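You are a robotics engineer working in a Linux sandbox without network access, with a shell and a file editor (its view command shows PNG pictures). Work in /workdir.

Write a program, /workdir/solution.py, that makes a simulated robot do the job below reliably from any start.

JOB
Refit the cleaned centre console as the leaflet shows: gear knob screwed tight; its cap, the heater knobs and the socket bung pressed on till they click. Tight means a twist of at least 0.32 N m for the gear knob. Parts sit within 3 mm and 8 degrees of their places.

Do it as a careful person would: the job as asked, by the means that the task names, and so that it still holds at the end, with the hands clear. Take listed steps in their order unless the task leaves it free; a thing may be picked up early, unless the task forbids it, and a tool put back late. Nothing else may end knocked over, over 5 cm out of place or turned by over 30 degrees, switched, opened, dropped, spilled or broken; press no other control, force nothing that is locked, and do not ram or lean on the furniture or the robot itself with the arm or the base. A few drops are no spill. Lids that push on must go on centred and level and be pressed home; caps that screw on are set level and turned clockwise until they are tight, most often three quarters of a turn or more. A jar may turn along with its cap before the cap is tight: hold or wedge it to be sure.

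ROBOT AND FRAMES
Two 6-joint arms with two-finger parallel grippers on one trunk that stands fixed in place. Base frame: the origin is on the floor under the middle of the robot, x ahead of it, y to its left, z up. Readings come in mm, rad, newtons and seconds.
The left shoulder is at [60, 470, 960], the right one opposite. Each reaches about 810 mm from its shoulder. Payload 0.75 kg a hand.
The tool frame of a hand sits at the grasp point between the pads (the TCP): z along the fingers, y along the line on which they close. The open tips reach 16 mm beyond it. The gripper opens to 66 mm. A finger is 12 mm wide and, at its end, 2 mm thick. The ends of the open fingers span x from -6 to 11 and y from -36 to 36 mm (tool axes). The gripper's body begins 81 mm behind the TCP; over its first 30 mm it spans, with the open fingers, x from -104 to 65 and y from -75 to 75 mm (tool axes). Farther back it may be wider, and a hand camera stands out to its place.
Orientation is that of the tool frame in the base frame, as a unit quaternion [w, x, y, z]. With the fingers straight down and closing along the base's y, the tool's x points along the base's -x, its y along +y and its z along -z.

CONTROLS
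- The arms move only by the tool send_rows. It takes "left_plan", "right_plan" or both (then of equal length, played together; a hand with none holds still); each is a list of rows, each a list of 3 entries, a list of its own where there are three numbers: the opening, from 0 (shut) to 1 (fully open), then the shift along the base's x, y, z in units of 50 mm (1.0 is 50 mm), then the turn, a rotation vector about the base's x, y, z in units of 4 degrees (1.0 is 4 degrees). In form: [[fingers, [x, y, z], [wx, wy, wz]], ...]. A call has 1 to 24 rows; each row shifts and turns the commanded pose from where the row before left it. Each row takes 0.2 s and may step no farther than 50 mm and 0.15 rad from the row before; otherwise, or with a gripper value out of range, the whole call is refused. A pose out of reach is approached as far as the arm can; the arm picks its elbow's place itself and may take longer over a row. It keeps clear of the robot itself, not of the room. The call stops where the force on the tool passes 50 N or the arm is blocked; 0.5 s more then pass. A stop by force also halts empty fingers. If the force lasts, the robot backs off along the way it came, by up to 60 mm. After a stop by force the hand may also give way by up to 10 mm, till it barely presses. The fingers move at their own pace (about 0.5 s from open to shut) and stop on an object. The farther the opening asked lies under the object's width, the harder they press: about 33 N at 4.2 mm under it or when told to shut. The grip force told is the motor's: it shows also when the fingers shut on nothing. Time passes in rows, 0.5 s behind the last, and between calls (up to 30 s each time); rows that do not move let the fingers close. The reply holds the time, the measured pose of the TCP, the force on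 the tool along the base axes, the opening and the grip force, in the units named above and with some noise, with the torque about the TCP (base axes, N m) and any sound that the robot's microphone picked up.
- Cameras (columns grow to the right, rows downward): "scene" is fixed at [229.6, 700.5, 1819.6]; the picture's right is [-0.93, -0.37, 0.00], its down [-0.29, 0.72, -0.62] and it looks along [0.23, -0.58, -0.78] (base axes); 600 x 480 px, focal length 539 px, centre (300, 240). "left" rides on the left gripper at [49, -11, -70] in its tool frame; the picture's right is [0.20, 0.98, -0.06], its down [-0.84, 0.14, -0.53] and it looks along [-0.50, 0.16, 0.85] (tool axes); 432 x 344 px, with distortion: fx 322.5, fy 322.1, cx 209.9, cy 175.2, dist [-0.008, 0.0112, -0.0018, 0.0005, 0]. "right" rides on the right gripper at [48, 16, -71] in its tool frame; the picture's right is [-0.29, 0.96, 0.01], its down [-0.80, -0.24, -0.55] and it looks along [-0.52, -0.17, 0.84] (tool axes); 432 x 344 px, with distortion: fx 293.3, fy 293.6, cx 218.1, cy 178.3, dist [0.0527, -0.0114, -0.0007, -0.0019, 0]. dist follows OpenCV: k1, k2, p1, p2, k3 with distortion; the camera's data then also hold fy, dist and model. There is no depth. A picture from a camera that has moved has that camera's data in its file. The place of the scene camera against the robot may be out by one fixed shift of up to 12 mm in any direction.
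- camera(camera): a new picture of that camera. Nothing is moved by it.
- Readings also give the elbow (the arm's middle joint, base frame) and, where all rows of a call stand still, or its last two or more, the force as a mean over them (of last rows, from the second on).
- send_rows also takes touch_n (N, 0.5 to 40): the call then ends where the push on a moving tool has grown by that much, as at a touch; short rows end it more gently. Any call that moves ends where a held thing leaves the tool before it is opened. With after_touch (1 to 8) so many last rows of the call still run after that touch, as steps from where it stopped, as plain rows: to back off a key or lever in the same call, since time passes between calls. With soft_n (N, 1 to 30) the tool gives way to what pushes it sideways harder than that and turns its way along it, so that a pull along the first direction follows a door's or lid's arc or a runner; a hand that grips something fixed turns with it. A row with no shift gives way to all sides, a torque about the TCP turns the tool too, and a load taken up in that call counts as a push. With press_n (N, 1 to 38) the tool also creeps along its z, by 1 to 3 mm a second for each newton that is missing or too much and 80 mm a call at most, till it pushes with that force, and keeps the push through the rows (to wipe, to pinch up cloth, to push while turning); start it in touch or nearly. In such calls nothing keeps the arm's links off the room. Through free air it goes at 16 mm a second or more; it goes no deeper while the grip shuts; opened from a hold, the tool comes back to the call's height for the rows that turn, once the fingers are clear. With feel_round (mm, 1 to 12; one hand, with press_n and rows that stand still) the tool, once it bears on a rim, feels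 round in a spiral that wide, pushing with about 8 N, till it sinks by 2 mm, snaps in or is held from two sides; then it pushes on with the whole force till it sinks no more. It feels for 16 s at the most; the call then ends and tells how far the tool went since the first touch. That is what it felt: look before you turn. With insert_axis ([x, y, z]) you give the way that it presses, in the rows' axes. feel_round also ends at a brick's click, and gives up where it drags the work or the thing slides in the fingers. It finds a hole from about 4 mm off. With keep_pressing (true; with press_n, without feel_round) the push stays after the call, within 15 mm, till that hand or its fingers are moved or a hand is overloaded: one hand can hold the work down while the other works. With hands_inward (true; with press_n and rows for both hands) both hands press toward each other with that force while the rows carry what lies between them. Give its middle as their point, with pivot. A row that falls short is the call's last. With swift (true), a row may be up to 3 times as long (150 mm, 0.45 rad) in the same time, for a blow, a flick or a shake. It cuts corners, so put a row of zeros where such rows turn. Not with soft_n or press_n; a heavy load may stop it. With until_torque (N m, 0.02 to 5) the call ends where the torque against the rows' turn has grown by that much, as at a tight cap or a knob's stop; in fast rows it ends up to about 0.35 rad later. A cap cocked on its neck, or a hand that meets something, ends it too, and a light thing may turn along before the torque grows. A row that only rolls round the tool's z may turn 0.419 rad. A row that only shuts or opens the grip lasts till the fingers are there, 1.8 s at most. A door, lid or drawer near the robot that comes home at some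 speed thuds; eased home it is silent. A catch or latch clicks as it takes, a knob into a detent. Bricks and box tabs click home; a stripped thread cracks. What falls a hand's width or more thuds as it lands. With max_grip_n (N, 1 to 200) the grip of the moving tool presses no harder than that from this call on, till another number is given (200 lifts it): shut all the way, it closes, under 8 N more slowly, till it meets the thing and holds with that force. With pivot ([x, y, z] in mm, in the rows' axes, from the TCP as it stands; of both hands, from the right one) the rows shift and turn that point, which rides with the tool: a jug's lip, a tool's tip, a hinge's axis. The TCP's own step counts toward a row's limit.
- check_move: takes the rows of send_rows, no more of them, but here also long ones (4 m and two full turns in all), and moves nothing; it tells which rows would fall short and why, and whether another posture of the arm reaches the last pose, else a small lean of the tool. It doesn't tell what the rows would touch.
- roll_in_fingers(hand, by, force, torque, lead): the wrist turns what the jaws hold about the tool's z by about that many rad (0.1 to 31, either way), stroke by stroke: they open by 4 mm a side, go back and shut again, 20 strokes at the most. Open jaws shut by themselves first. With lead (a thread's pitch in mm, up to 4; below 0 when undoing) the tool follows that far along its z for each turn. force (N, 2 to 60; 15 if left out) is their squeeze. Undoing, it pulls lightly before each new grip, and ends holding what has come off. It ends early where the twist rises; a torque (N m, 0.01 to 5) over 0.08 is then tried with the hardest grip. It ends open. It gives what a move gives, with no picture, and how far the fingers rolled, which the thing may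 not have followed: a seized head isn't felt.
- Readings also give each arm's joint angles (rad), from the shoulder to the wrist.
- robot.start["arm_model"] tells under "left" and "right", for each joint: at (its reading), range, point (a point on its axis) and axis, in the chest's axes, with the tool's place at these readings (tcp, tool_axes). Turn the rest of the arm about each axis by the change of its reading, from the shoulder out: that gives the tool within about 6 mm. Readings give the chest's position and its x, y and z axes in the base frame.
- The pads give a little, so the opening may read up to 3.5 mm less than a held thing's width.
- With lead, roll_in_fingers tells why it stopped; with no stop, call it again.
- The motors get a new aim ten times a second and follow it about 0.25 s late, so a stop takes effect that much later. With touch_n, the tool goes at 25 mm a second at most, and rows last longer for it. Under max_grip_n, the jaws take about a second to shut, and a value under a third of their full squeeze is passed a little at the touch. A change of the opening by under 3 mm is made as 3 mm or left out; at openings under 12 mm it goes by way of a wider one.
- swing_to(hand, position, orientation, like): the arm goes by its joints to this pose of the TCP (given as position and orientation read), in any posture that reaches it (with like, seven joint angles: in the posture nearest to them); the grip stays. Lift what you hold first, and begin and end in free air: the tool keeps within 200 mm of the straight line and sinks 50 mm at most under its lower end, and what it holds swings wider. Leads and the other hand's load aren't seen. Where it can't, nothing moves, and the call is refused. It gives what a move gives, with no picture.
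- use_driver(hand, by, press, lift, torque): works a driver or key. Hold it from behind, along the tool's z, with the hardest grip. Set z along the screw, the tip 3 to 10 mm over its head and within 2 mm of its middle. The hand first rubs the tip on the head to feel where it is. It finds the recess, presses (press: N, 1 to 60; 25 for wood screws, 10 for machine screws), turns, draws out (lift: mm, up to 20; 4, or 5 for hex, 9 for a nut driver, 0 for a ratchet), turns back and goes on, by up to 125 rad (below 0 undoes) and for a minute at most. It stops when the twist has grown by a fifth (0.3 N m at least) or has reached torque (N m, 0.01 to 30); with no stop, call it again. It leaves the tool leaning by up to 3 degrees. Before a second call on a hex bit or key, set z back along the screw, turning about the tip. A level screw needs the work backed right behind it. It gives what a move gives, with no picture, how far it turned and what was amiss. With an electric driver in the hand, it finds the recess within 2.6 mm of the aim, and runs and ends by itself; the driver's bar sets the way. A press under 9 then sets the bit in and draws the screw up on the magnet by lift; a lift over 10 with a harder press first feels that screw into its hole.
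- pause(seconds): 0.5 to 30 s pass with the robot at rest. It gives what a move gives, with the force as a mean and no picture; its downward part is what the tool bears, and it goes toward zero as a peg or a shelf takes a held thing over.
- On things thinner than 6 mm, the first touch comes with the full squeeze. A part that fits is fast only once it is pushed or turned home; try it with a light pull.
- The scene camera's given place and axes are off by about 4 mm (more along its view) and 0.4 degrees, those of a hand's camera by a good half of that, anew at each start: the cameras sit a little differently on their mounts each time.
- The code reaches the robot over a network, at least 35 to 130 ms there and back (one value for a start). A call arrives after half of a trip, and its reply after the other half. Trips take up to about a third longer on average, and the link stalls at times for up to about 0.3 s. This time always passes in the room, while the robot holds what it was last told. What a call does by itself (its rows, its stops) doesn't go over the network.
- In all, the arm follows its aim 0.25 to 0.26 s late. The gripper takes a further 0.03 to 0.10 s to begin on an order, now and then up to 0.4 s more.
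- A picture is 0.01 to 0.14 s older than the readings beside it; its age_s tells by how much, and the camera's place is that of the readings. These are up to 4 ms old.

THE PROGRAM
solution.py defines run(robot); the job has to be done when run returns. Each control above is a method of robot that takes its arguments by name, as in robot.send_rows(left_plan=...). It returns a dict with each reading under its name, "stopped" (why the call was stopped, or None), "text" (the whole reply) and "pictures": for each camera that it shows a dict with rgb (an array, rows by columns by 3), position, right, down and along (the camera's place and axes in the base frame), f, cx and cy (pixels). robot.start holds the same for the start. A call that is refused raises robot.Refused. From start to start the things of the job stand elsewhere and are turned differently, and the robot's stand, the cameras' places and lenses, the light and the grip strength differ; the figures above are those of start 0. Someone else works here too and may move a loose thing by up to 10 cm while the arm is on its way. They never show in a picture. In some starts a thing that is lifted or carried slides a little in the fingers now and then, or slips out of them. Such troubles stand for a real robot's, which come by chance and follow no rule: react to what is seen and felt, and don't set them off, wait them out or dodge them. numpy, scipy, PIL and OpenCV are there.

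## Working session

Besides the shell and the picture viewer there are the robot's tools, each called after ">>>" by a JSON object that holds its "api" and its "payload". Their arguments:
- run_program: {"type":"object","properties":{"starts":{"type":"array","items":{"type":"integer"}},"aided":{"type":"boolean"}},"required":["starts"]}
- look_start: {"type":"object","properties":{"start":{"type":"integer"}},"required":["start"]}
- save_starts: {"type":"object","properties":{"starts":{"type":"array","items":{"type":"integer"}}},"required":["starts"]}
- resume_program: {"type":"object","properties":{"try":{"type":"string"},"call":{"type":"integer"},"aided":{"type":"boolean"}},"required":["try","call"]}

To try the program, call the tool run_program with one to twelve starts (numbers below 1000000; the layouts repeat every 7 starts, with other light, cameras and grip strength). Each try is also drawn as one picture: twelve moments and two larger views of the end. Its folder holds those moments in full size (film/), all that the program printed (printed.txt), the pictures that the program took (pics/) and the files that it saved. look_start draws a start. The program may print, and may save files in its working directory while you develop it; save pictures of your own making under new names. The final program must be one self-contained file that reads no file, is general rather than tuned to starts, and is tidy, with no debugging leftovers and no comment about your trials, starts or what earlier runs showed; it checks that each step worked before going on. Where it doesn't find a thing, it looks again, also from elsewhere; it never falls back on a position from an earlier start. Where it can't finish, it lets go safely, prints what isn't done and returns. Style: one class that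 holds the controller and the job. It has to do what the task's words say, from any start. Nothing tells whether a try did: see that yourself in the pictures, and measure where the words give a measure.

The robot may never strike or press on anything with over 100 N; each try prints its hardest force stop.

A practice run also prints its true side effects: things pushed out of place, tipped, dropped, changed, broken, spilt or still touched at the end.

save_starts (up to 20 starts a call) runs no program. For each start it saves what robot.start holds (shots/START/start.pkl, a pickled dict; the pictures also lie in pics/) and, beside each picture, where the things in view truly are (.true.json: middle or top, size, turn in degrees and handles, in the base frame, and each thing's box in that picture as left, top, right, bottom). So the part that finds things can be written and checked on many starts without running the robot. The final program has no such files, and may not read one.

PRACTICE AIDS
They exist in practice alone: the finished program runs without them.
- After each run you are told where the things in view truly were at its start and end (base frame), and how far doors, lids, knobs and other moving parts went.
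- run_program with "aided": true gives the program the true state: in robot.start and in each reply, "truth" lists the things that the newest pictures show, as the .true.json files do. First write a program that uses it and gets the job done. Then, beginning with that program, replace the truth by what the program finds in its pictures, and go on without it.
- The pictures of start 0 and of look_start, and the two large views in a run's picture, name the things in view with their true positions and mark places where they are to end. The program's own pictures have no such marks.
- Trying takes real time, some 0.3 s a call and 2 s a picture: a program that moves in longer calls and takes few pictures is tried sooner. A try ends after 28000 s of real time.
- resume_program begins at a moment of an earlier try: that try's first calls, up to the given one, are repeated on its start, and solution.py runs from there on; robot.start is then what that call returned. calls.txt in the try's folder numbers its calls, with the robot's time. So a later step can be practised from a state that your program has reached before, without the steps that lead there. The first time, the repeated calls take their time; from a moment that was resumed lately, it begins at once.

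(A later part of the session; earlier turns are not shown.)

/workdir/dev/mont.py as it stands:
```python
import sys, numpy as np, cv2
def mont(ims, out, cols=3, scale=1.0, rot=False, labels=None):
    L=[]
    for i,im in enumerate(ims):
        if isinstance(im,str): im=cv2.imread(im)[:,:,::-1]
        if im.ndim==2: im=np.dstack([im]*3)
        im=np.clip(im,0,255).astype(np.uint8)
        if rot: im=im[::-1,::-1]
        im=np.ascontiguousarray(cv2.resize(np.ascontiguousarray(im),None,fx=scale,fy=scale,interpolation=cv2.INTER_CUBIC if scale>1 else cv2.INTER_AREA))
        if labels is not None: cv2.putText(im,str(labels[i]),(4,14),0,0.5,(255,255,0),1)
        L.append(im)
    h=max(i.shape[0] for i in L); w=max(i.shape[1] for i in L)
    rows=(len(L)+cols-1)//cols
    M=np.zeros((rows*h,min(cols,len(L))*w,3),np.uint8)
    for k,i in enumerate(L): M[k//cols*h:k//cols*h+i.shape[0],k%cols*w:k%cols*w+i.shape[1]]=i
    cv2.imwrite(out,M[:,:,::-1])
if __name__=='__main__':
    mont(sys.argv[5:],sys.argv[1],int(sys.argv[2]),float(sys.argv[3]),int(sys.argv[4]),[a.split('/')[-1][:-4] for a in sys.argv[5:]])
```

```bash
cd /workdir; wc runs/018_start1/trace.txt; head -150 runs/018_start1/trace.txt | cut -c1-190
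```

```text
  569  7748 39814 runs/018_start1/trace.txt
    console 6 False [0. 0. 0.] sup 0.51 n 295 
    console 8 False [0. 0. 0.] sup 0.30 n 55 
    console 11 False [0. 0. 0.] sup 0.34 n 224 
    console 13 True [32.7 -1.9  7.1] sup 0.66 n 248 
    console 15 True [ 17.5   9.8 -14.3] sup 0.91 n 297 
    console 17 True [-10.   -9.   10.8] sup 0.85 n 559 
    console 21 True [-12.3   5.5   0.5] sup 0.96 n 355 
    console 23 True [-0.2 -0.7  1.1] sup 0.97 n 256 
    console 25 True [ 0.  -0.2  0.1] sup 0.98 n 166 
    console 27 True [ 0.6 -0.2  0.6] sup 0.97 n 400 
survey 86 [ 506.  -120.1  774.7] k 0.980 174s
   yellow switch False [354.7 349.4 730.4] -89 [164 145  81]
   blue switch False [277.9  18.3 730.4] -86 [ 64  94 132]
   red switch False [252.6  64.1 730.7] -125 [168 104  63]
   white switch False [303.5 288.1 730.6] -96 [148 135 141]
   green switch False [315.1  90.1 730.3] -123 [ 80 117  85]
   orange switch False [216.7 -22.  730.6] 14 [80 54 35]
   socket bung False [509.6 130.  730.7] -75 [82 42 40]
   heater knob False [427.6 139.4 730.6] -75 [39 38 42]
   heater knob False [444.  214.8 730.6] -75 [45 44 49]
   cup liner False [ 431.9 -466.3  730.5] -75 [34 35 39]
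   cup liner False [ 380.  -370.2  731.4] -75 [40 42 45]
   coin holder False [ 618.8 -520.9  730.1] -64 [89 66 54]
   gaiter False [ 556.4 -397.5  730.9] -69 [53 50 51]
   collar False [594.6 333.  730.1] -75 [134 128 136]
   gear knob False [ 728.5 -245.5  730.5] -75 [47 45 45]
   knob cap False [ 730.  -380.9  730. ] -75 [131 132 136]
PART yellow switch 86 clock 183.6
  route 86 left lean 28 cost 3.8 entry 13.7 [517.7  -3.4 760.9] 2.7s
    measure 88 False [0. 0. 0. 0. 0. 0.] 0.85 0.85 0.72 seen 0.34 TRUE-est [ 0.6 -2.6 -0.8] tilt 0
  SEARCH 88 [354.7 349.4 730.4]
  found 90 [355.1 348.1 730.6] tilt 0
  route 90 left lean 28 cost 3.8 entry 13.7 [517.7  -3.4 760.9] 2.5s
    measure 92 True [ 0.1 -1.5 -0.1  0.   0.   0.4] 0.80 0.41 0.78 seen 0.41 TRUE-est [ 1.6 -1.2 -0.9] tilt 0
    creep 99 True 6 -0.1 [ 0.3  0.2 -0.1]
    hold 102 False [ 0.  0. -0.  0.  0.  0.] 0.00 0.01 0.01 seen 0.71 gap 0.0/25.5 TRUE-est [-25.4  54.5 -24. ] tilt 0
  route 107 left lean 28 cost 3.8 entry 13.7 [517.7  -3.4 760.9] 2.6s
    measure 109 False [0. 0. 0. 0. 0. 0.] 0.00 0.00 0.00 seen 0.34 TRUE-est [-22.8  55.2   0.9] tilt 0
  SEARCH 109 [353.2 347.3 728.7]
  found 111 [329.1 404.3 730.7] tilt 0
  route 111 left lean 28 cost 3.6 entry 13.7 [517.7  -3.4 760.9] 2.1s
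    measure 113 True [ 1.  -1.1 -0.3  0.   0.  -1.9] 0.83 0.48 0.85 seen 0.49 TRUE-est [ 2.3 -0.8 -0.7] tilt 0
    creep 121 True 7 0.6 [ 0.2 -0.4  0.2]
    hold 124 True [ 0.3 -0.   0.1 -0.   0.2  0.2] 0.74 0.81 0.78 seen 0.71 gap 24.6/25.5 TRUE-est [ 1.9 -0.3 -0.7] tilt 0
    hold 127 True [ 1.7  0.9 -1.3  0.2 -1.6  1. ] 0.74 0.78 0.86 seen 0.74 gap 24.6/25.5 TRUE-est [-1.4  0.7  1.3] tilt 0
    console 127 True [-0.3 -0.1  0.4] sup 0.96 n 142 
    creep 132 True 5 -2.8 [ 0.8 -0.4  0. ]
    sink 138 6 left -1.6 [ 0.7 -0.6] [-10.   8.   6.]
    insert 138 left -1.6
    console 143 True [ 0.3  0.1 -0.1] sup 0.89 n 281 
    inspect 143 True [-0.  -0.1 -1.3  0.2  0.  -0. ] 0.81 0.80 0.78 0.79 0.80 seen 0.47 TRUE-est [ 0.8 -0.5  1. ] tilt 0
PART blue switch 143 clock 283.9
  route 143 right lean 16 cost 2.4 entry 13.7 [477.6 -13.9 760.4] 0.2s
    measure 148 True [ 3.  -1.  -0.2  0.  -0.  -0.6] 0.62 0.45 0.50 seen 1.00 TRUE-est [-0.3  0.2 -1.1] tilt 0
    creep 156 True 7 -0.1 [-0.1  0.3 -0. ]
    hold 159 True [ 2.  -0.4 -2.6 -0.1 -0.7  0.3] 0.68 0.81 0.81 seen 0.66 gap 20.5/21.6 TRUE-est [-1.4  0.6  1.6] tilt 0
    hold 162 True [-0.1 -0.2  0.2  0.1 -0.1  0. ] 0.83 0.86 0.59 seen 0.67 gap 20.5/21.6 TRUE-est [-2.  -1.1  2. ] tilt 1
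    console 162 True [ 0.4 -0.2  0.4] sup 0.93 n 109 
    creep 164 True 2 0.1 [ 0.1 -0.3  0. ]
    sink 171 7 left -1.9 [0.9 0.1] [-10. -13.   7.]
    insert 171 left -1.9
    console 176 True [0.1 0.3 0.1] sup 0.89 n 208 
    inspect 176 False [-1.6  0.9  2.3  4.9 -1.4  0.3] 0.50 0.66 0.63 0.73 0.68 seen 1.00 TRUE-est [ 1.2 -0.4 -2.6] tilt 0
  route 176 right lean 16 cost 3.0 entry 13.8 [477.7 -13.9 759.6] 0.1s
    measure 178 True [ 0.5 -0.4  0.1  0.  -0.   0.1] 0.61 0.57 0.58 seen 1.00 TRUE-est [ 1.4  0.1 -2.7] tilt 0
    creep 184 True 5 0.8 [0.7 0.2 0.3]
    hold 187 True [ 1.4 -0.1 -1.7 -0.2  3.5 -0.3] 0.60 0.72 0.56 seen 0.69 gap 20.5/21.6 TRUE-est [ 0.8 -0.2 -1.2] tilt 1
    hold 190 True [ 1.7 -0.6 -2.3 -0.1  1.3  0.1] 0.71 0.85 0.39 seen 0.69 gap 20.5/21.6 TRUE-est [-1.7 -0.4  1.4] tilt 2
    console 190 True [0.1 0.1 0. ] sup 0.92 n 128 
    creep 193 True 3 -1.1 [ 0.2 -0.2  0. ]
    sink 202 9 left -0.9 [ 2.1 -0.2] [ -8. -11.  12.]
    insert 202 left -0.9
    console 207 True [0.1 0.1 0.1] sup 0.90 n 215 
    inspect 207 False [  3.9   1.2   0.6   2.9 -12.1  -0.4] 0.47 0.62 0.60 0.63 0.65 seen 1.00 TRUE-est [-0.2  1.2 -0.7] tilt 0
  route 207 left lean 20 cost 5.5 entry 13.8 [477.7 -13.9 759.6] 6.8s
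    measure 212 False [0. 0. 0. 0. 0. 0.] 0.86 0.57 0.61 seen 0.29 TRUE-est [-0.2  1.2 -0.7] tilt 0
  SEARCH 212 [479.8 -17.5 760.3]
PART red switch 281 clock 491.3
  route 281 right lean 8 cost 1.8 entry 13.8 [437.7 -24.5 759.6] 0.1s
    measure 286 True [ 3.1  1.5 -0.5  0.1  0.1 -0.5] 0.67 0.48 0.52 seen 1.00 TRUE-est [ 96.5 169.5  -1.9] tilt 0
    creep 291 True 4 0.7 [-0.3  0.6  0. ]
    hold 294 True [ 1.9 -0.5 -2.5  0.  -0.8  0.6] 0.68 0.84 0.82 seen 0.69 gap 24.6/25.6 TRUE-est [ 95.1 168.6 -17.3] tilt 0
    hold 297 True [-0.  -0.2 -0.1 -0.1  0.  -0. ] 0.88 0.90 0.66 seen 0.70 gap 24.3/25.6 TRUE-est [-88.2 255.6 -54.9] tilt 0
    console 297 True [-0.3  0.5  0.2] sup 0.77 n 123 
    creep 301 True 4 -0.1 [0.2 0.2 0. ]
    sink 310 9 left -0.7 [-0.8  1.3] [ 2.  0. 10.]
    insert 310 left -0.7
    console 315 True [-0.1  0.3 -0.1] sup 0.82 n 206 
    inspect 315 True [-0.2 -0.4  0.4  0.4 -0.2 -0.1] 0.57 0.67 0.67 0.64 0.66 seen 1.00 TRUE-est [-88.3 255.4 -31.7] tilt 0
PART white switch 315 clock 551.5
  route 315 left lean 0 cost 0.4 entry 0.0 [310.    0.  728.8] 4.6s
    measure 319 True [ 0.7 -1.3 -0.4  0.  -0.1 -0. ] 0.67 0.48 0.57 seen 1.00 TRUE-est [ 2.1 -2.5 -2.2] tilt 0
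    creep 330 True 10 -0.9 [0.5 0.1 0. ]
    hold 333 True [ 0.3  0.1  0.1  0.  -0.1  0.1] 0.69 0.74 0.74 seen 0.69 gap 24.6/25.6 TRUE-est [ 2.7 -2.7 -1.9] tilt 1
    hold 336 True [ 0.   0.  -0.   0.  -0.3  0.1] 0.68 0.72 0.72 seen 0.69 gap 24.6/25.6 TRUE-est [ 2.  -3.1 -0.7] tilt 1
    console 336 False [0. 0. 0.] sup 0.36 n 26 
    creep 343 True 7 -2.1 [0.2 0.3 0. ]
    sink 345 2 left -0.1 [ 0.8 -0.8] [-6. 12.  7.]
    insert 345 left -0.1
  route 349 right lean 8 cost 1.7 entry 13.8 [ 557.3 -149.7  759.3] 0.2s
    measure 354 True [ 6.5 -2.  -0.3  0.   0.   0.7] 0.70 0.49 0.42 seen 1.00 TRUE-est [ 1.5  0.6 -0.5] tilt 0
    creep 362 True 7 -1.4 [ 0.3 -0.1  0. ]
    hold 365 True [ 0.1 -0.3  0.3  0.   0.1  0. ] 0.65 0.72 0.71 seen 0.66 gap 20.8/21.7 TRUE-est [ 0.7 -0.2 -0.8] tilt 0
    hold 368 True [ 0.8 -0.6 -1.4 -0.2 -0.5 -0.1] 0.59 0.71 0.57 seen 0.66 gap 20.8/21.7 TRUE-est [0.2 1.1 0.8] tilt 0
    console 368 True [-0.   0.2 -0. ] sup 0.92 n 75 
    creep 370 True 2 -0.4 [ 0.1 -0.4  0. ]
    sink 376 6 left 0.7 [ 1. -1.] [-5. -2. 11.]
    insert 376 left 0.7
    console 381 True [-0.  0.  0.] sup 0.97 n 90 
    inspect 381 False [-1.1  1.8  6.7 16.9 -0.9  1.6] 0.57 0.76 0.64 0.65 0.65 seen 1.00 TRUE-est [ 2.  -0.6 -6.4] tilt 0
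  route 381 right lean 8 cost 2.1 entry 13.8 [ 556.9 -149.7  759.3] 0.1s
    measure 383 True [ 0.   0.1  0.2 -0.   0.  -0.8] 0.60 0.55 0.44 seen 1.00 TRUE-est [ 2.  -0.6 -6.7] tilt 0
    creep 389 True 5 0.9 [0.5 0.1 0.3]
    hold 392 True [-0.1  0.1 -0.1  0.  -0.   0. ] 0.40 0.45 0.43 seen 0.81 gap 20.5/21.7 TRUE-est [ 1.8 -0.5 -6. ] tilt 4
    hold 395 True [-4.5  1.3 -5.3  0.9  3.4  0.6] 0.31 0.44 0.40 seen 0.79 gap 20.5/21.7 TRUE-est [ 5.7 -1.  -1.5] tilt 17
    console 395 True [-0.   0.1 -0. ] sup 0.96 n 69 
    creep 404 True 9 -0.3 [-0.5  0.4  0. ]
    sink 406 2 left 15.9 [-0.1  0.5] [ 2.  3. 11.]
    sink 413 4 left 8.3 [1.5 3.2] [ 5.  6. 11.]
    insert 414 left 8.1
    console 419 True [ 0.4 -3.5 -0. ] sup 0.96 n 104 SLID
    inspect 419 False [-1.4 -2.6 10.4 12.2 -0.3 -0.5] 0.36 0.64 0.69 0.49 0.50 seen 1.00 TRUE-est [ 5.9  0.3 -5.5] tilt 39
  route 419 right lean 8 cost 1.8 entry 13.8 [ 560.  -148.3  759.4] 0.1s
    measure 421 True [ 0.4 -1.1  0.1 -0.  -0.  -2.8] 0.63 0.53 0.32 seen 1.00 TRUE-est [ 6.8  1.  -5.3] tilt 39
    creep 427 True 5 -0.6 [ 0.2 -0.7  0. ]
    hold 430 True [ 0.9  0.3 -2.5  0.2 -8.6  0.1] 0.29 0.46 0.43 seen 0.61 gap 20.8/21.7 TRUE-est [ 4.1  0.8 -3. ] tilt 40
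    hold 433 True [-0.4  0.7 -0.4  0.7 11.4  0.4] 0.38 0.72 0.60 seen 0.67 gap 20.8/21.7 TRUE-est [ 2.8  4.9 -4.3] tilt 60
    console 433 True [-4.9 -1.  -0. ] sup 0.98 n 55 SLID
    creep 438 False 5 5.6 [-0.4  5.3  0. ]
    sink 438 0 left 21.9 [-0.4  5.3] [ 4.  5. 13.]
    sink 443 2 left 13.6 [2.8 2.9] [ 4.  5. 11.]
    insert 444 left 12.8
    hold 446 True [ 0.1 -0.1  0.1  0.   0.  -0. ] 0.44 0.36 0.47 seen 0.66 gap 20.8/21.7 TRUE-est [ 1.2 -5.9 -3.4] tilt 54
    console 446 True [ 4.4 -5.  -0. ] sup 0.97 n 72 SLID
    creep 451 False 5 3.4 [0.5 0.9 0. ]
    sink 456 5 left 11.4 [-1.3  0.6] [-13.  -8.   9.]
    sink 460 1 left 8.9 [-2.2  1.4] [-9. -5. 12.]
    insert 461 left 7.7
    console 466 True [ 0.8 -6.5 -0. ] sup 0.97 n 118 SLID
    inspect 466 False [-1.  -3.2  6.8  6.9  0.7 -0.7] 0.43 0.67 0.66 0.65 0.66 seen 1.00 TRUE-est [ 5.1  1.2 -2. ] tilt 48
  route 466 right lean 12 cost 2.0 entry 13.8 [ 571.8 -144.   759.4] 0.0s
    measure 468 True [-0.2 -0.5  0.   0.  -0.   1.5] 0.58 0.55 0.42 seen 1.00 TRUE-est [ 5.6  1.1 -1.9] tilt 48
    creep 475 True 6 -0.9 [-0.3 -0.5 -0.1]
    hold 478 True [ 1.7  0.3 -2.7  0.3  9.  -0.1] 0.32 0.34 0.46 seen 0.65 gap 20.8/21.7 TRUE-est [4.2 1.9 0.6] tilt 48
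    hold 481 True [-0.   0.   0.1  0.  -0.1 -0. ] 0.50 0.47 0.55 seen 0.64 gap 20.8/21.7 TRUE-est [4.7 2.5 0.5] tilt 46
    console 481 True [-0.3  0.2 -0. ] sup 0.95 n 86 
    creep 486 True 5 -0.0 [ 0.6 -0.1  0. ]
    sink 490 4 left 5.4 [-0.4  0.9] [-5. -2.  7.]
    insert 494 left 3.9
    console 499 True [-0.1 -5.1 -0. ] sup 0.95 n 102 SLID
```

View /workdir/runs/018_start1/film.png

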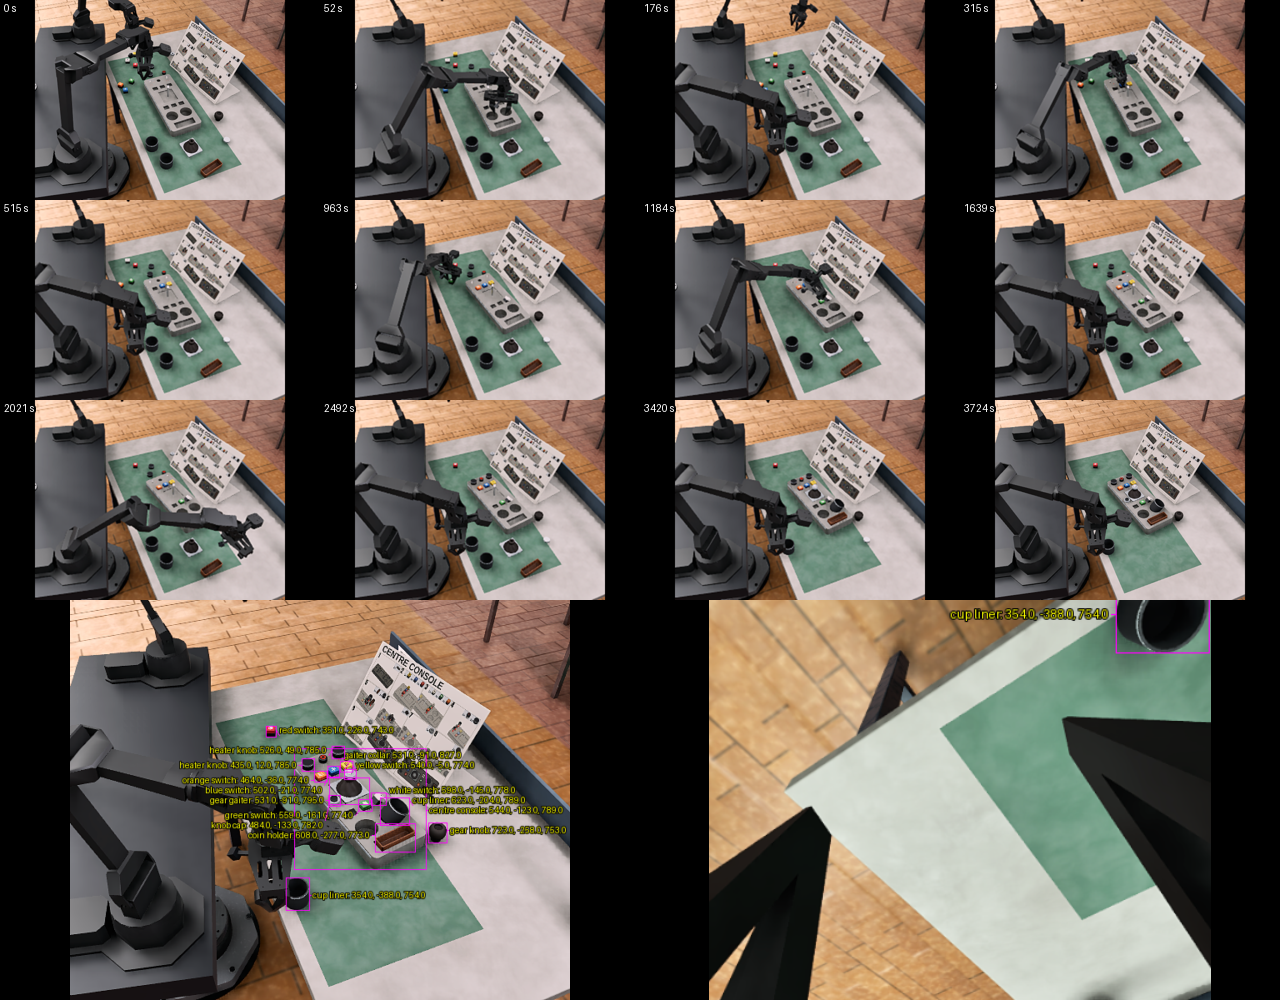

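```bash
cd /workdir && awk '/^PART/{n=0} {n++; if(n<=22) print}' runs/018_start1/trace.txt | sed -n '/PART green/,$p' | grep -v '^    creep.*True' | cut -c1-170
```

```text
PART green switch 673 clock 950.4
  route 673 right lean 16 cost 2.6 entry 13.8 [ 551.1 -150.1  759.5] 0.1s
    measure 675 True [ 2.8  1.4 -0.2  0.   0.1  0.9] 0.76 0.55 0.59 seen 1.00 TRUE-est [-0.6  0.8 -1.9] tilt 0
    hold 689 True [ 2.7 -0.4 -2.9 -0.3 -0.4  0.2] 0.69 0.82 0.82 seen 0.67 gap 24.6/25.6 TRUE-est [-2.6 -1.6  1. ] tilt 0
    hold 692 True [-0.   0.2 -0.   0.1  0.  -0. ] 0.82 0.83 0.78 seen 0.67 gap 24.6/25.6 TRUE-est [-0.9 -2.5  1.7] tilt 1
    console 692 True [ 0.3 -0.4 -0. ] sup 0.77 n 215 
    sink 704 6 left -1.3 [-0.7  2.1] [-6. -2.  5.]
    insert 704 left -1.3
    console 709 True [ 0.1 -0.2 -0.1] sup 0.80 n 437 
    inspect 709 False [-6.5 -1.1  2.  -1.  20.1  0.6] 0.54 0.73 0.73 0.69 0.70 seen 1.00 TRUE-est [ 1.1 -1.3 -1.5] tilt 0
  route 709 right lean 8 cost 5.1 entry 13.8 [ 551.5 -149.8  759.8] 4.6s
    measure 711 True [ 0.5 -0.2  0.2 -0.   0.  -0.1] 0.63 0.51 0.53 seen 1.00 TRUE-est [ 1.  -0.7 -1.6] tilt 0
    hold 727 True [ 0.6 -0.1  1.4 -0.2 15.8 -0.2] 0.39 0.55 0.74 seen 0.67 gap 24.3/25.6 TRUE-est [-1.4 -0.  -2. ] tilt 0
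    hold 730 True [-0.   0.1  0.   0.   0.2 -0. ] 0.78 0.78 0.51 seen 0.68 gap 24.3/25.6 TRUE-est [-0.5 -0.8 -2.4] tilt 4
    console 730 True [ 0.2 -0.2 -0.1] sup 0.77 n 205 
    sink 735 3 left 14.7 [1.2 0.7] [7. 2. 9.]
    sink 741 5 left 3.0 [1.2 0.5] [ 1. -0. 12.]
    insert 744 left 2.9
PART orange switch 931 clock 1215.5
  route 931 right lean 0 cost 1.5 entry 13.8 [ 521.2 -161.2  759.9] 0.1s
    measure 934 False [0. 0. 0. 0. 0. 0.] 0.33 0.19 0.18 seen 1.00 TRUE-est [242.5  -1.2  29. ] tilt 0
  SEARCH 934 [216.7 -22.  730.6]
  found 1001 [ 274.  -253.6  729.6] tilt 0
  route 1001 right lean 0 cost 1.7 entry 13.8 [ 521.2 -161.2  759.9] 0.1s
    measure 1005 False [0. 0. 0. 0. 0. 0.] 0.41 0.35 0.33 seen 1.00 TRUE-est [185.2 230.4  30. ] tilt 0
  SEARCH 1005 [ 274.  -253.6  729.6]
  found 1072 [ 239.  -111.2  729.6] tilt 0
  route 1072 right lean 0 cost 1.6 entry 13.8 [ 521.2 -161.2  759.9] 0.1s
    measure 1076 False [0. 0. 0. 0. 0. 0.] 0.42 0.35 0.33 seen 1.00 TRUE-est [220.3  87.9  30. ] tilt 0
  SEARCH 1076 [ 239.  -111.2  729.6]
  found 1143 [ 237.3 -110.5  729.7] tilt 0
  route 1143 right lean 0 cost 1.6 entry 13.8 [ 521.2 -161.2  759.9] 0.1s
    measure 1147 False [0. 0. 0. 0. 0. 0.] 0.38 0.35 0.31 seen 1.00 TRUE-est [221.9  87.2  29.8] tilt 0
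  SEARCH 1147 [ 237.3 -110.5  729.7]
  found 1214 [ 237.1 -110.   729.7] tilt 0
  route 1214 right lean 0 cost 1.6 entry 13.8 [ 521.2 -161.2  759.9] 0.1s
    measure 1218 False [0. 0. 0. 0. 0. 0.] 0.39 0.32 0.34 seen 1.00 TRUE-est [222.2  86.8  29.9] tilt 0
  SEARCH 1218 [ 237.1 -110.   729.7]
  found 1285 [ 293.8 -333.   729.4] tilt 0
  route 1285 right lean 0 cost 1.8 entry 13.8 [ 521.2 -161.2  759.9] 0.1s
PART socket bung 1372 clock 2085.9
  route 1372 left lean 8 cost 1.3 entry 15.2 [474.3  44.2 758.5] 0.3s
    measure 1375 True [-0.7 -1.9 -0.2  0.   0.   0. ] 0.93 0.93 0.29 seen 0.83 
    hold 1385 True [-0.4  0.1 -0.4 -0.   0.1  0. ] 0.79 0.79 0.79 seen 0.81 gap 23.0/23.6 
    hold 1388 True [-0.1 -0.  -0.  -0.1  0.2 -0. ] 0.84 0.85 0.85 seen 0.81 gap 23.0/23.6 
    console 1388 True [ 0.9 -0.   0.4] sup 0.74 n 189 
    sink 1402 8 left 5.6 [0.4 0.1] [-8.  8. 13.]
    insert 1406 left 4.0
      ! 1413 None snap
    press 1413 True dz -4.4 [ 14. -12.  25.]
    console 1418 True [-3.  -1.9 -0.2] sup 0.75 n 400 SLID
    inspect 1418 True [ 0.1  0.1  0.7 -0.1  0.3  0. ] 0.94 0.94 0.94 0.94 0.94 seen 0.85 
PART heater knob 1418 clock 2141.9
  route 1418 left lean 12 cost 1.2 entry 10.8 [521.6  63.3 774.3] 0.2s
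    measure 1420 True [-2.3 -0.8 -0.1  0.  -0.   0. ] 0.91 0.91 0.91 seen 0.47 TRUE-est [ 0.2 -1.4 -1.4] tilt 0
    hold 1436 True [ 0.2  0.   0.4  0.  -0.1  0. ] 0.81 0.86 0.86 seen 0.68 gap 32.0/33.5 TRUE-est [ 0.8 -1.4 -1.1] tilt 0
    hold 1439 True [-0.   0.   0.   0.1 -0.1  0. ] 0.78 0.83 0.83 seen 0.69 gap 32.0/33.5 TRUE-est [-0.4  1.  -1.6] tilt 1
    console 1439 False [0. 0. 0.] sup 0.72 n 36 
    sink 1451 6 left 1.5 [ 0.8 -1.2] [-6.  4. 10.]
    insert 1451 left 1.5
      ! 1458 None snap
    press 1458 True dz -1.6 [ 6. -7. 28.]
    console 1463 True [-0.9 -0.6  0.1] sup 0.66 n 100 
    inspect 1463 True [ 0.2 -0.   1.3  0.2  0.1  0. ] 0.88 0.90 0.89 0.89 0.58 seen 0.80 TRUE-est [ 0.4 -0.3 -1.5] tilt 0
PART heater knob 1463 clock 2184.0
  route 1463 left lean 4 cost 0.8 entry 10.8 [433.1  22.9 774.3] 0.3s
    measure 1465 True [-0.3 -1.1 -0.1  0.  -0.  -0. ] 0.89 0.89 0.89 seen 0.70 TRUE-est [ 1.1 -0.8 -1.5] tilt 0
    hold 1474 True [ 0.4 -0.   0.5  0.  -0.   0. ] 0.82 0.87 0.87 seen 0.71 gap 32.3/33.5 TRUE-est [ 1.6 -1.4 -1.4] tilt 0
    hold 1477 True [ 0.   0.   0.   0.1 -0.1  0. ] 0.67 0.72 0.72 seen 0.70 gap 32.3/33.5 TRUE-est [ 1.  -0.3 -1.2] tilt 0
    console 1477 True [ 0.6  0.1 -0.1] sup 0.69 n 253 
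    sink 1483 3 left 10.8 [ 1.5 -1. ] [ 6. -6. 12.]
    sink 1487 2 left 3.3 [-0.  -0.3] [-5.  8. 10.]
    insert 1488 left 2.0
      ! 1495 None snap
    press 1495 True dz -3.0 [ 10. -12.  24.]
    console 1500 True [-0.9 -0.1 -0.1] sup 0.80 n 756 
    inspect 1500 False [ 1.3  1.9 -0.2  1.8 -1.  -0.3] 0.76 0.90 0.91 0.90 0.90 seen 0.67 TRUE-est [-0.5  1.3  0. ] tilt 0
  route 1500 left lean 8 cost 1.2 entry 10.8 [433.1  22.6 775.3] 0.4s
    measure 1502 True [-0.2 -0.1 -0.3  0.   0.   0. ] 0.90 0.90 0.90 seen 0.61 TRUE-est [-0.4  1.1  0.3] tilt 0
    hold 1511 True [-0.3  0.2 -0.  -0.  -0.4 -0. ] 0.88 0.89 0.89 seen 0.70 gap 32.3/33.5 TRUE-est [ 4.7 -4.   0.2] tilt 0
    hold 1514 True [-0.1 -0.1  0.1  0.2  4.1  0. ] 0.50 0.83 0.83 seen 0.69 gap 32.3/33.5 TRUE-est [1.4 2.9 1.5] tilt 4
    console 1514 False [0. 0. 0.] sup 0.45 n 121 
PART cup liner 1907 clock 2903.6
  route 1907 right lean 16 cost 2.0 entry 35.4 [ 621.8 -192.1  740.7] 0.6s
    measure 1911 True [1.5 0.8 0.6 0.  0.  0. ] 0.82 0.82 0.50 seen 1.00 TRUE-est [2.8 1.1 0.1] tilt 0
    hold 1921 False [-0.  0.  0.  0.  0.  0.] 0.32 0.32 0.34 seen 0.71 gap 1.3/3.9 TRUE-est [3.1 1.  0.4] tilt 1
  route 1926 right lean 16 cost 2.0 entry 35.4 [ 621.8 -192.1  740.7] 0.8s
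    measure 1928 True [ 0.1 -0.3  0.3  0.1  0.   0. ] 0.80 0.48 0.80 seen 0.98 TRUE-est [ 2.9  0.6 -0.4] tilt 0
    hold 1936 False [0. 0. 0. 0. 0. 0.] 0.29 0.34 0.31 seen 0.61 gap 1.3/3.9 TRUE-est [ 3.7  0.5 -0.2] tilt 0
  route 1941 right lean 16 cost 2.0 entry 35.4 [ 621.8 -192.1  740.7] 0.6s
    measure 1943 True [ 0.2 -0.6 -0.   0.1 -0.1  0. ] 0.80 0.39 0.80 seen 0.96 TRUE-est [ 3.6  0.5 -0.3] tilt 0
    hold 1951 True [  8.    0.4 -12.    0.7   0.5  -0. ] 0.27 0.34 0.39 seen 0.74 gap 1.3/3.9 TRUE-est [-1.3  6.9 13.1] tilt 0
    hold 1955 False [-0.  0. -0.  0.  0.  0.] 0.34 0.37 0.32 seen 0.74 gap 1.3/3.9 TRUE-est [-5.3 -3.  12.4] tilt 1
  SEARCH 1959 [ 620.7 -192.4  782.9]
PART cup liner 2026 clock 3094.7
  route 2026 right lean 0 cost 1.3 entry 35.4 [ 553.2 -222.   740.7] 0.7s
    measure 2030 True [ 0.7  1.   0.2 -0.1  0.   0. ] 0.76 0.38 0.39 seen 0.96 TRUE-est [ 1.9  0.8 -0.4] tilt 0
    hold 2039 False [0. 0. 0. 0. 0. 0.] 0.24 0.22 0.32 seen 0.77 gap 1.6/3.9 TRUE-est [1.8 0.3 0.2] tilt 1
  route 2044 right lean 0 cost 1.3 entry 35.4 [ 553.2 -222.   740.7] 0.7s
    measure 2046 True [-1.1 -0.1  0.1  0.1  0.  -0. ] 0.74 0.74 0.35 seen 0.77 TRUE-est [ 2.5  0.1 -0.5] tilt 0
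    hold 2055 False [-0.  0. -0.  0.  0.  0.] 0.25 0.29 0.31 seen 0.77 gap 1.6/3.9 TRUE-est [ 2.  -0.3 -0. ] tilt 1
  route 2060 right lean 0 cost 1.3 entry 35.4 [ 553.2 -222.   740.7] 0.8s
    measure 2062 True [-0.7 -0.4 -0.   0.  -0.  -0. ] 0.74 0.42 0.34 seen 0.75 TRUE-est [ 2.1 -0.3 -0.6] tilt 0
    hold 2071 False [-0.  0.  0. -0.  0.  0.] 0.23 0.30 0.30 seen 0.75 gap 1.3/3.9 TRUE-est [2.6 0.3 0.4] tilt 0
  route 2076 right lean 0 cost 1.3 entry 35.4 [ 553.2 -222.   740.7] 0.8s
    measure 2078 True [-0.2  0.3  0.3  0.1  0.  -0. ] 0.73 0.73 0.39 seen 0.81 TRUE-est [ 2.2 -0.1 -0.8] tilt 0
    hold 2087 False [ 0.  0.  0. -0.  0.  0.] 0.24 0.28 0.25 seen 0.77 gap 1.3/3.9 TRUE-est [ 2.8 -0.1 -0.1] tilt 0
  route 2092 right lean 0 cost 1.3 entry 35.4 [ 553.2 -222.   740.7] 0.8s
    measure 2094 True [-0.1 -0.1 -0.3  0.   0.  -0. ] 0.74 0.45 0.40 seen 0.82 TRUE-est [ 2.4  0.4 -0.9] tilt 0
    hold 2104 False [-0.  0. -0.  0.  0.  0.] 0.26 0.29 0.33 seen 0.68 gap 1.3/3.9 TRUE-est [2.2 0.2 0.1] tilt 0
  route 2109 right lean 0 cost 1.3 entry 35.4 [ 553.2 -222.   740.7] 0.8s
PART coin holder 2190 clock 3288.2
  route 2190 right lean 8 cost 1.7 entry 15.7 [ 613.1 -265.7  760.4] 0.1s
    measure 2192 True [ 0.5  1.1  0.2 -0.  -0.   1.4] 0.73 0.68 0.63 seen 0.77 TRUE-est [2.3 1.5 0.8] tilt 0
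    hold 2201 True [-0.1 -0.4  0.6 -0.1  0.4 -0.2] 0.67 0.71 0.61 seen 0.61 gap 31.7/33.5 TRUE-est [2.9 2.3 1.2] tilt 0
    hold 2204 True [-0.   0.2  0.5 -0.1 -0.2  0.1] 0.73 0.74 0.59 seen 0.62 gap 31.7/33.5 TRUE-est [ 0.4  1.8 -0. ] tilt 0
    console 2204 False [0. 0. 0.] sup 0.84 n 24 
    sink 2214 7 left 2.3 [ 0.7 -0.7] [-6. -2. 11.]
    insert 2215 left 2.0
    console 2220 False [0. 0. 0.] sup 0.65 n 45 
    inspect 2220 True [ 0.   0.   0.2  0.1  0.1 -0.2] 0.74 0.81 0.83 0.83 0.82 seen 0.55 TRUE-est [ 2.2  2.2 -0.5] tilt 0
PART gaiter 2220 clock 3319.9
  route 2220 right lean 16 cost 0.9 entry 77.6 [532.4 -80.7 770.2] 0.2s
    measure 2222 True [ 0.3  0.1  0.7  0.   0.1 -0. ] 0.90 0.90 0.90 seen 0.70 TRUE-est [ 2.3  1.8 -0.4] tilt 0
    hold 2233 True [ 1.  -0.   0.8  0.2 -0.6  0. ] 0.82 0.83 0.39 seen 0.57 gap 24.3/25.2 TRUE-est [ 3.1  1.7 -0.4] tilt 1
    hold 2236 True [ 0.2 -0.  -4.4 -0.1 -0.8 -0.6] 0.20 0.79 0.79 seen 0.59 gap 24.0/25.2 TRUE-est [-0.4  1.5 -1. ] tilt 1
    console 2236 True [-0.4 -0.   0. ] sup 0.83 n 147 
    sink 2253 15 left 0.3 [ 1.4 -0.6] [ 0. -0. 10.]
    insert 2253 left 0.3
    console 2258 True [-0.3 -0.   0. ] sup 0.64 n 277 
    inspect 2258 True [ 0.5 -0.  -0.   0.   0.2 -0.3] 0.81 0.82 0.46 0.41 0.45 seen 0.72 TRUE-est [ 0.7  0.6 -1. ] tilt 0
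PART collar 2258 clock 3356.9
  route 2258 left lean 44 cost 4.7 entry 24.4 [532.8 -81.4 823.2] 4.5s
    measure 2261 True [ 1.3  0.8 -0.1 -0.   0.   0. ] 0.90 0.90 0.33 seen 0.64 TRUE-est [-4.6  3.3  0.7] tilt 0
    hold 2277 True [ 2.8 -0.3  1.6 -0.2  0.1  0. ] 0.35 0.74 0.74 seen 0.77 gap 28.2/29.5 TRUE-est [-3.8  1.3 -0.8] tilt 0
    hold 2281 True [ 0.  -0.1 -0.1  0.  -0.  -0. ] 0.77 0.79 0.80 seen 0.78 gap 27.8/29.5 TRUE-est [ 1.2  1.7 -0.7] tilt 1
    console 2281 True [-0.4  1.  -0. ] sup 0.66 n 120 
    sink 2287 2 left 23.9 [ 1.4 -1.2] [10. -9.  7.]
    sink 2295 7 left 1.0 [ 0.6 -1.8] [ 1. -1.  9.]
    insert 2295 left 1.0
    console 2300 True [-0.1 -0.  -0.1] sup 0.65 n 96 
    inspect 2300 True [-0.  -0.3  0.2  0.2  0.   0. ] 0.64 0.65 0.53 0.65 0.66 seen 0.70 TRUE-est [ 0.1  0.3 -0.6] tilt 0
PART gear knob 2300 clock 3411.9
PART knob cap 2300 clock 3411.9
  route 2300 right lean 28 cost 1.5 entry 5.9 [533.8 -81.8 883. ] 0.1s
    measure 2304 True [ 2.2  2.1  0.5  0.  -0.   0. ] 0.91 0.45 0.91 seen 1.00 TRUE-est [-1.1  3.1  0.8] tilt 0
    hold 2314 True [ 0.6 -0.3  1.3  0.   0.4 -0. ] 0.64 0.64 0.65 seen 0.71 gap 28.8/30.5 TRUE-est [-0.7  2.3 -0.8] tilt 0
    hold 2317 True [-0.1 -0.1  0.1 -0.  -0.1  0. ] 0.79 0.78 0.78 seen 0.72 gap 28.8/30.5 TRUE-est [-2.   1.  -0.8] tilt 1
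    console 2317 True [-0.3 -0.1 -0. ] sup 0.76 n 121 
    sink 2326 4 left -4.6 [1.3 0.9] [2. 0. 4.]
    insert 2326 left -4.6
    press 2336 False dz -35.1 [ 1.  0. 16.]
    console 2341 True [-0.3 -0.1 -0. ] sup 0.73 n 425 
    inspect 2341 False [-0.1  0.  -0.1 -0.  -0.  -0. ] 0.40 0.38 0.33 0.34 0.38 seen 1.00 TRUE-est [-142.8  -57.2 -151.5] tilt 0
  SEARCH 2341 [534.1 -82.4 882.8]
  found 2351 [ 392.2 -139.5  731.6] tilt 0
  route 2351 right lean 16 cost 1.0 entry 5.9 [534.1 -82.5 882.9] 0.2s
    measure 2353 True [ 0.2 -0.3  0.1 -0.  -0.   0. ] 0.96 0.52 0.44 seen 1.00 TRUE-est [-0.7  0.3 -0.4] tilt 0
    hold 2366 True [ 0.4 -0.1  0.2 -0.   0.5 -0. ] 0.90 0.92 0.92 seen 0.69 gap 28.8/30.5 TRUE-est [-0.7 -0.4 -0.2] tilt 0
    hold 2369 True [ 0.1 -0.  -0.1 -0.   0.1  0. ] 0.91 0.91 0.91 seen 0.69 gap 28.8/30.5 TRUE-est [-1.4  0.3 -1.3] tilt 1
    console 2369 True [-0.2 -0.   0. ] sup 0.66 n 322 
```

```bash
cd /workdir && R=runs/018_start1; python dev/mont.py tmp/m.png 3 0.8 0 $R/o0148m.jpg $R/o0159h.jpg $R/o0176i.jpg $R/o0381i.jpg $R/o0709i.jpg $R/o0088m.jpg $R/o1921h.jpg $R/o2039h.jpg $R/o1500i.jpg
```

```text
(no output)
```

View /workdir/tmp/m.png

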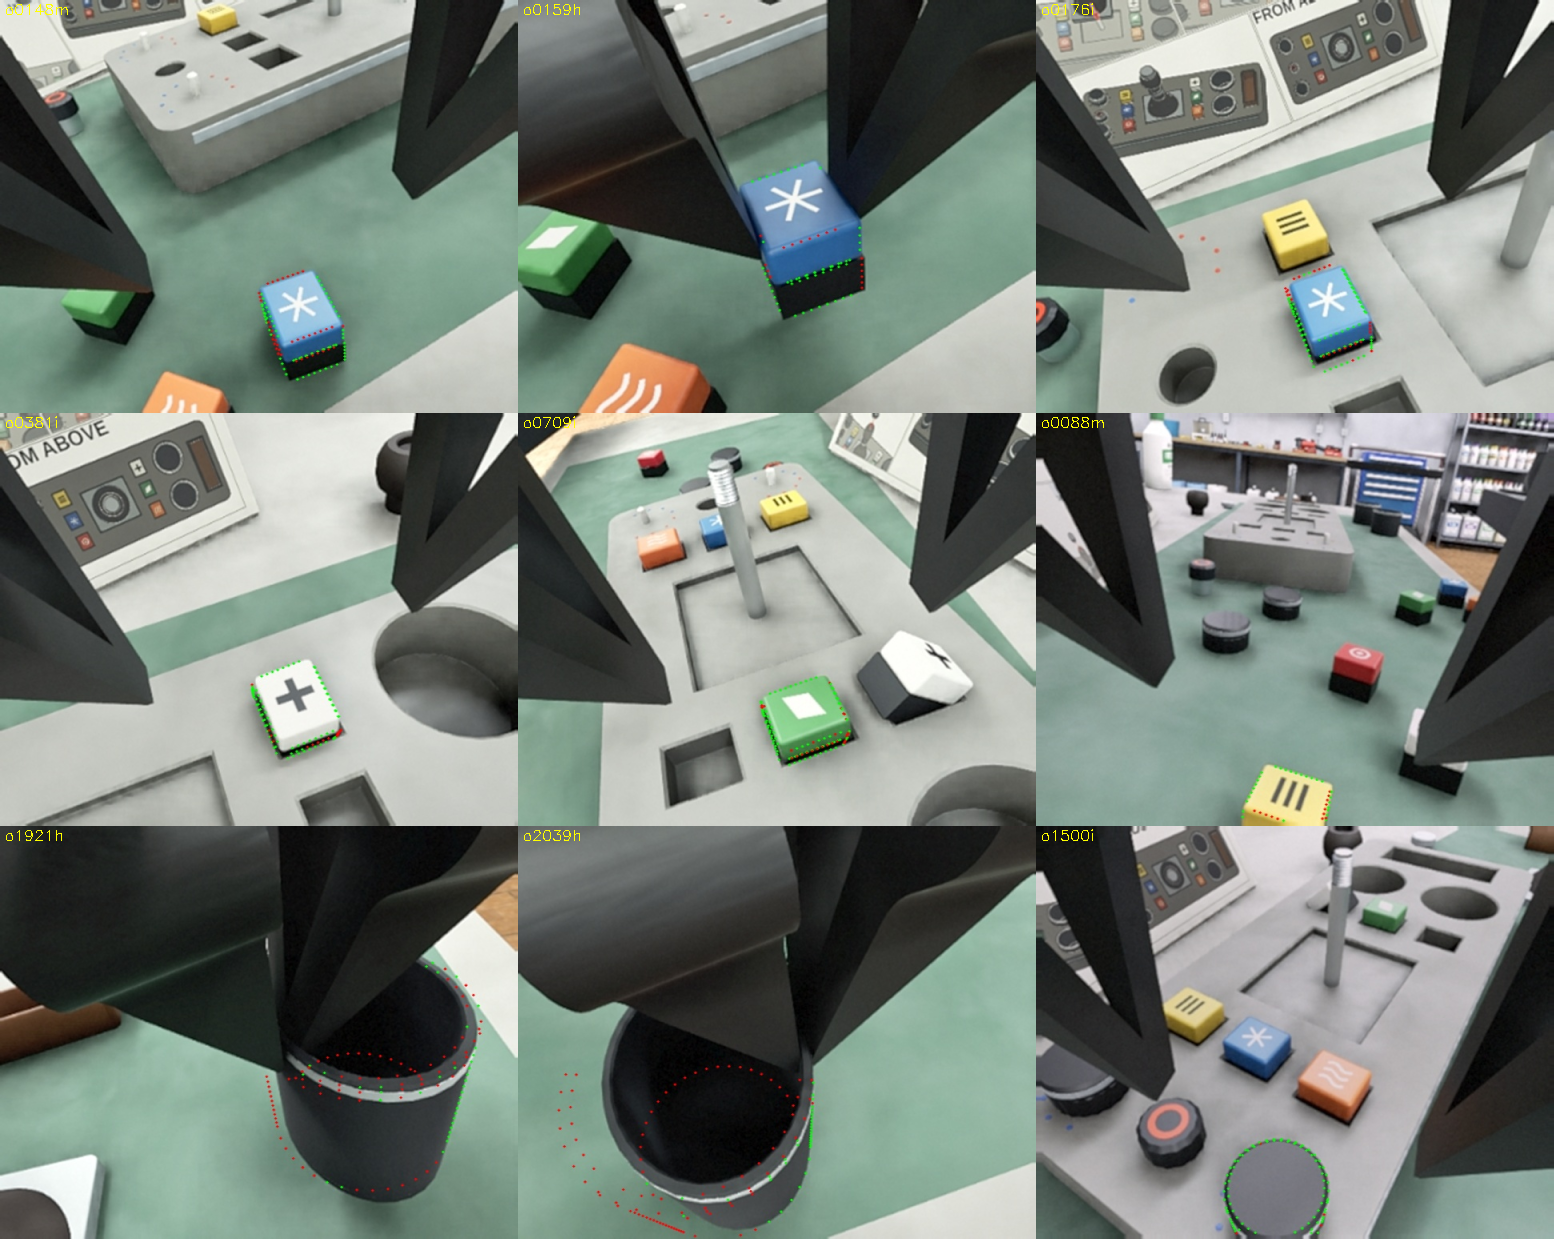

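```bash
cd /workdir && R=runs/018_start1; python dev/mont.py tmp/m.png 3 0.75 0 $R/o2030m.jpg $R/o2039h.jpg $R/o2046m.jpg $R/o2104h.jpg $R/o1951h.jpg $R/o1955h.jpg; python - <<'E'
import pickle
L=pickle.load(open('/workdir/runs/018_start1/log.pkl','rb'))
for i in (2030,2039,2046,1951,1955):
    n,k,r=L[i]; print(i,[ {a:b for a,b in t.items() if a not in('box',)} for t in r['truth'] if t['name']=='cup liner'], r['right_grip_force'], r['right_finger_gap'])
E
```

```text
Traceback (most recent call last):
  File "<stdin>", line 4, in <module>
KeyError: 'right_grip_force'
```

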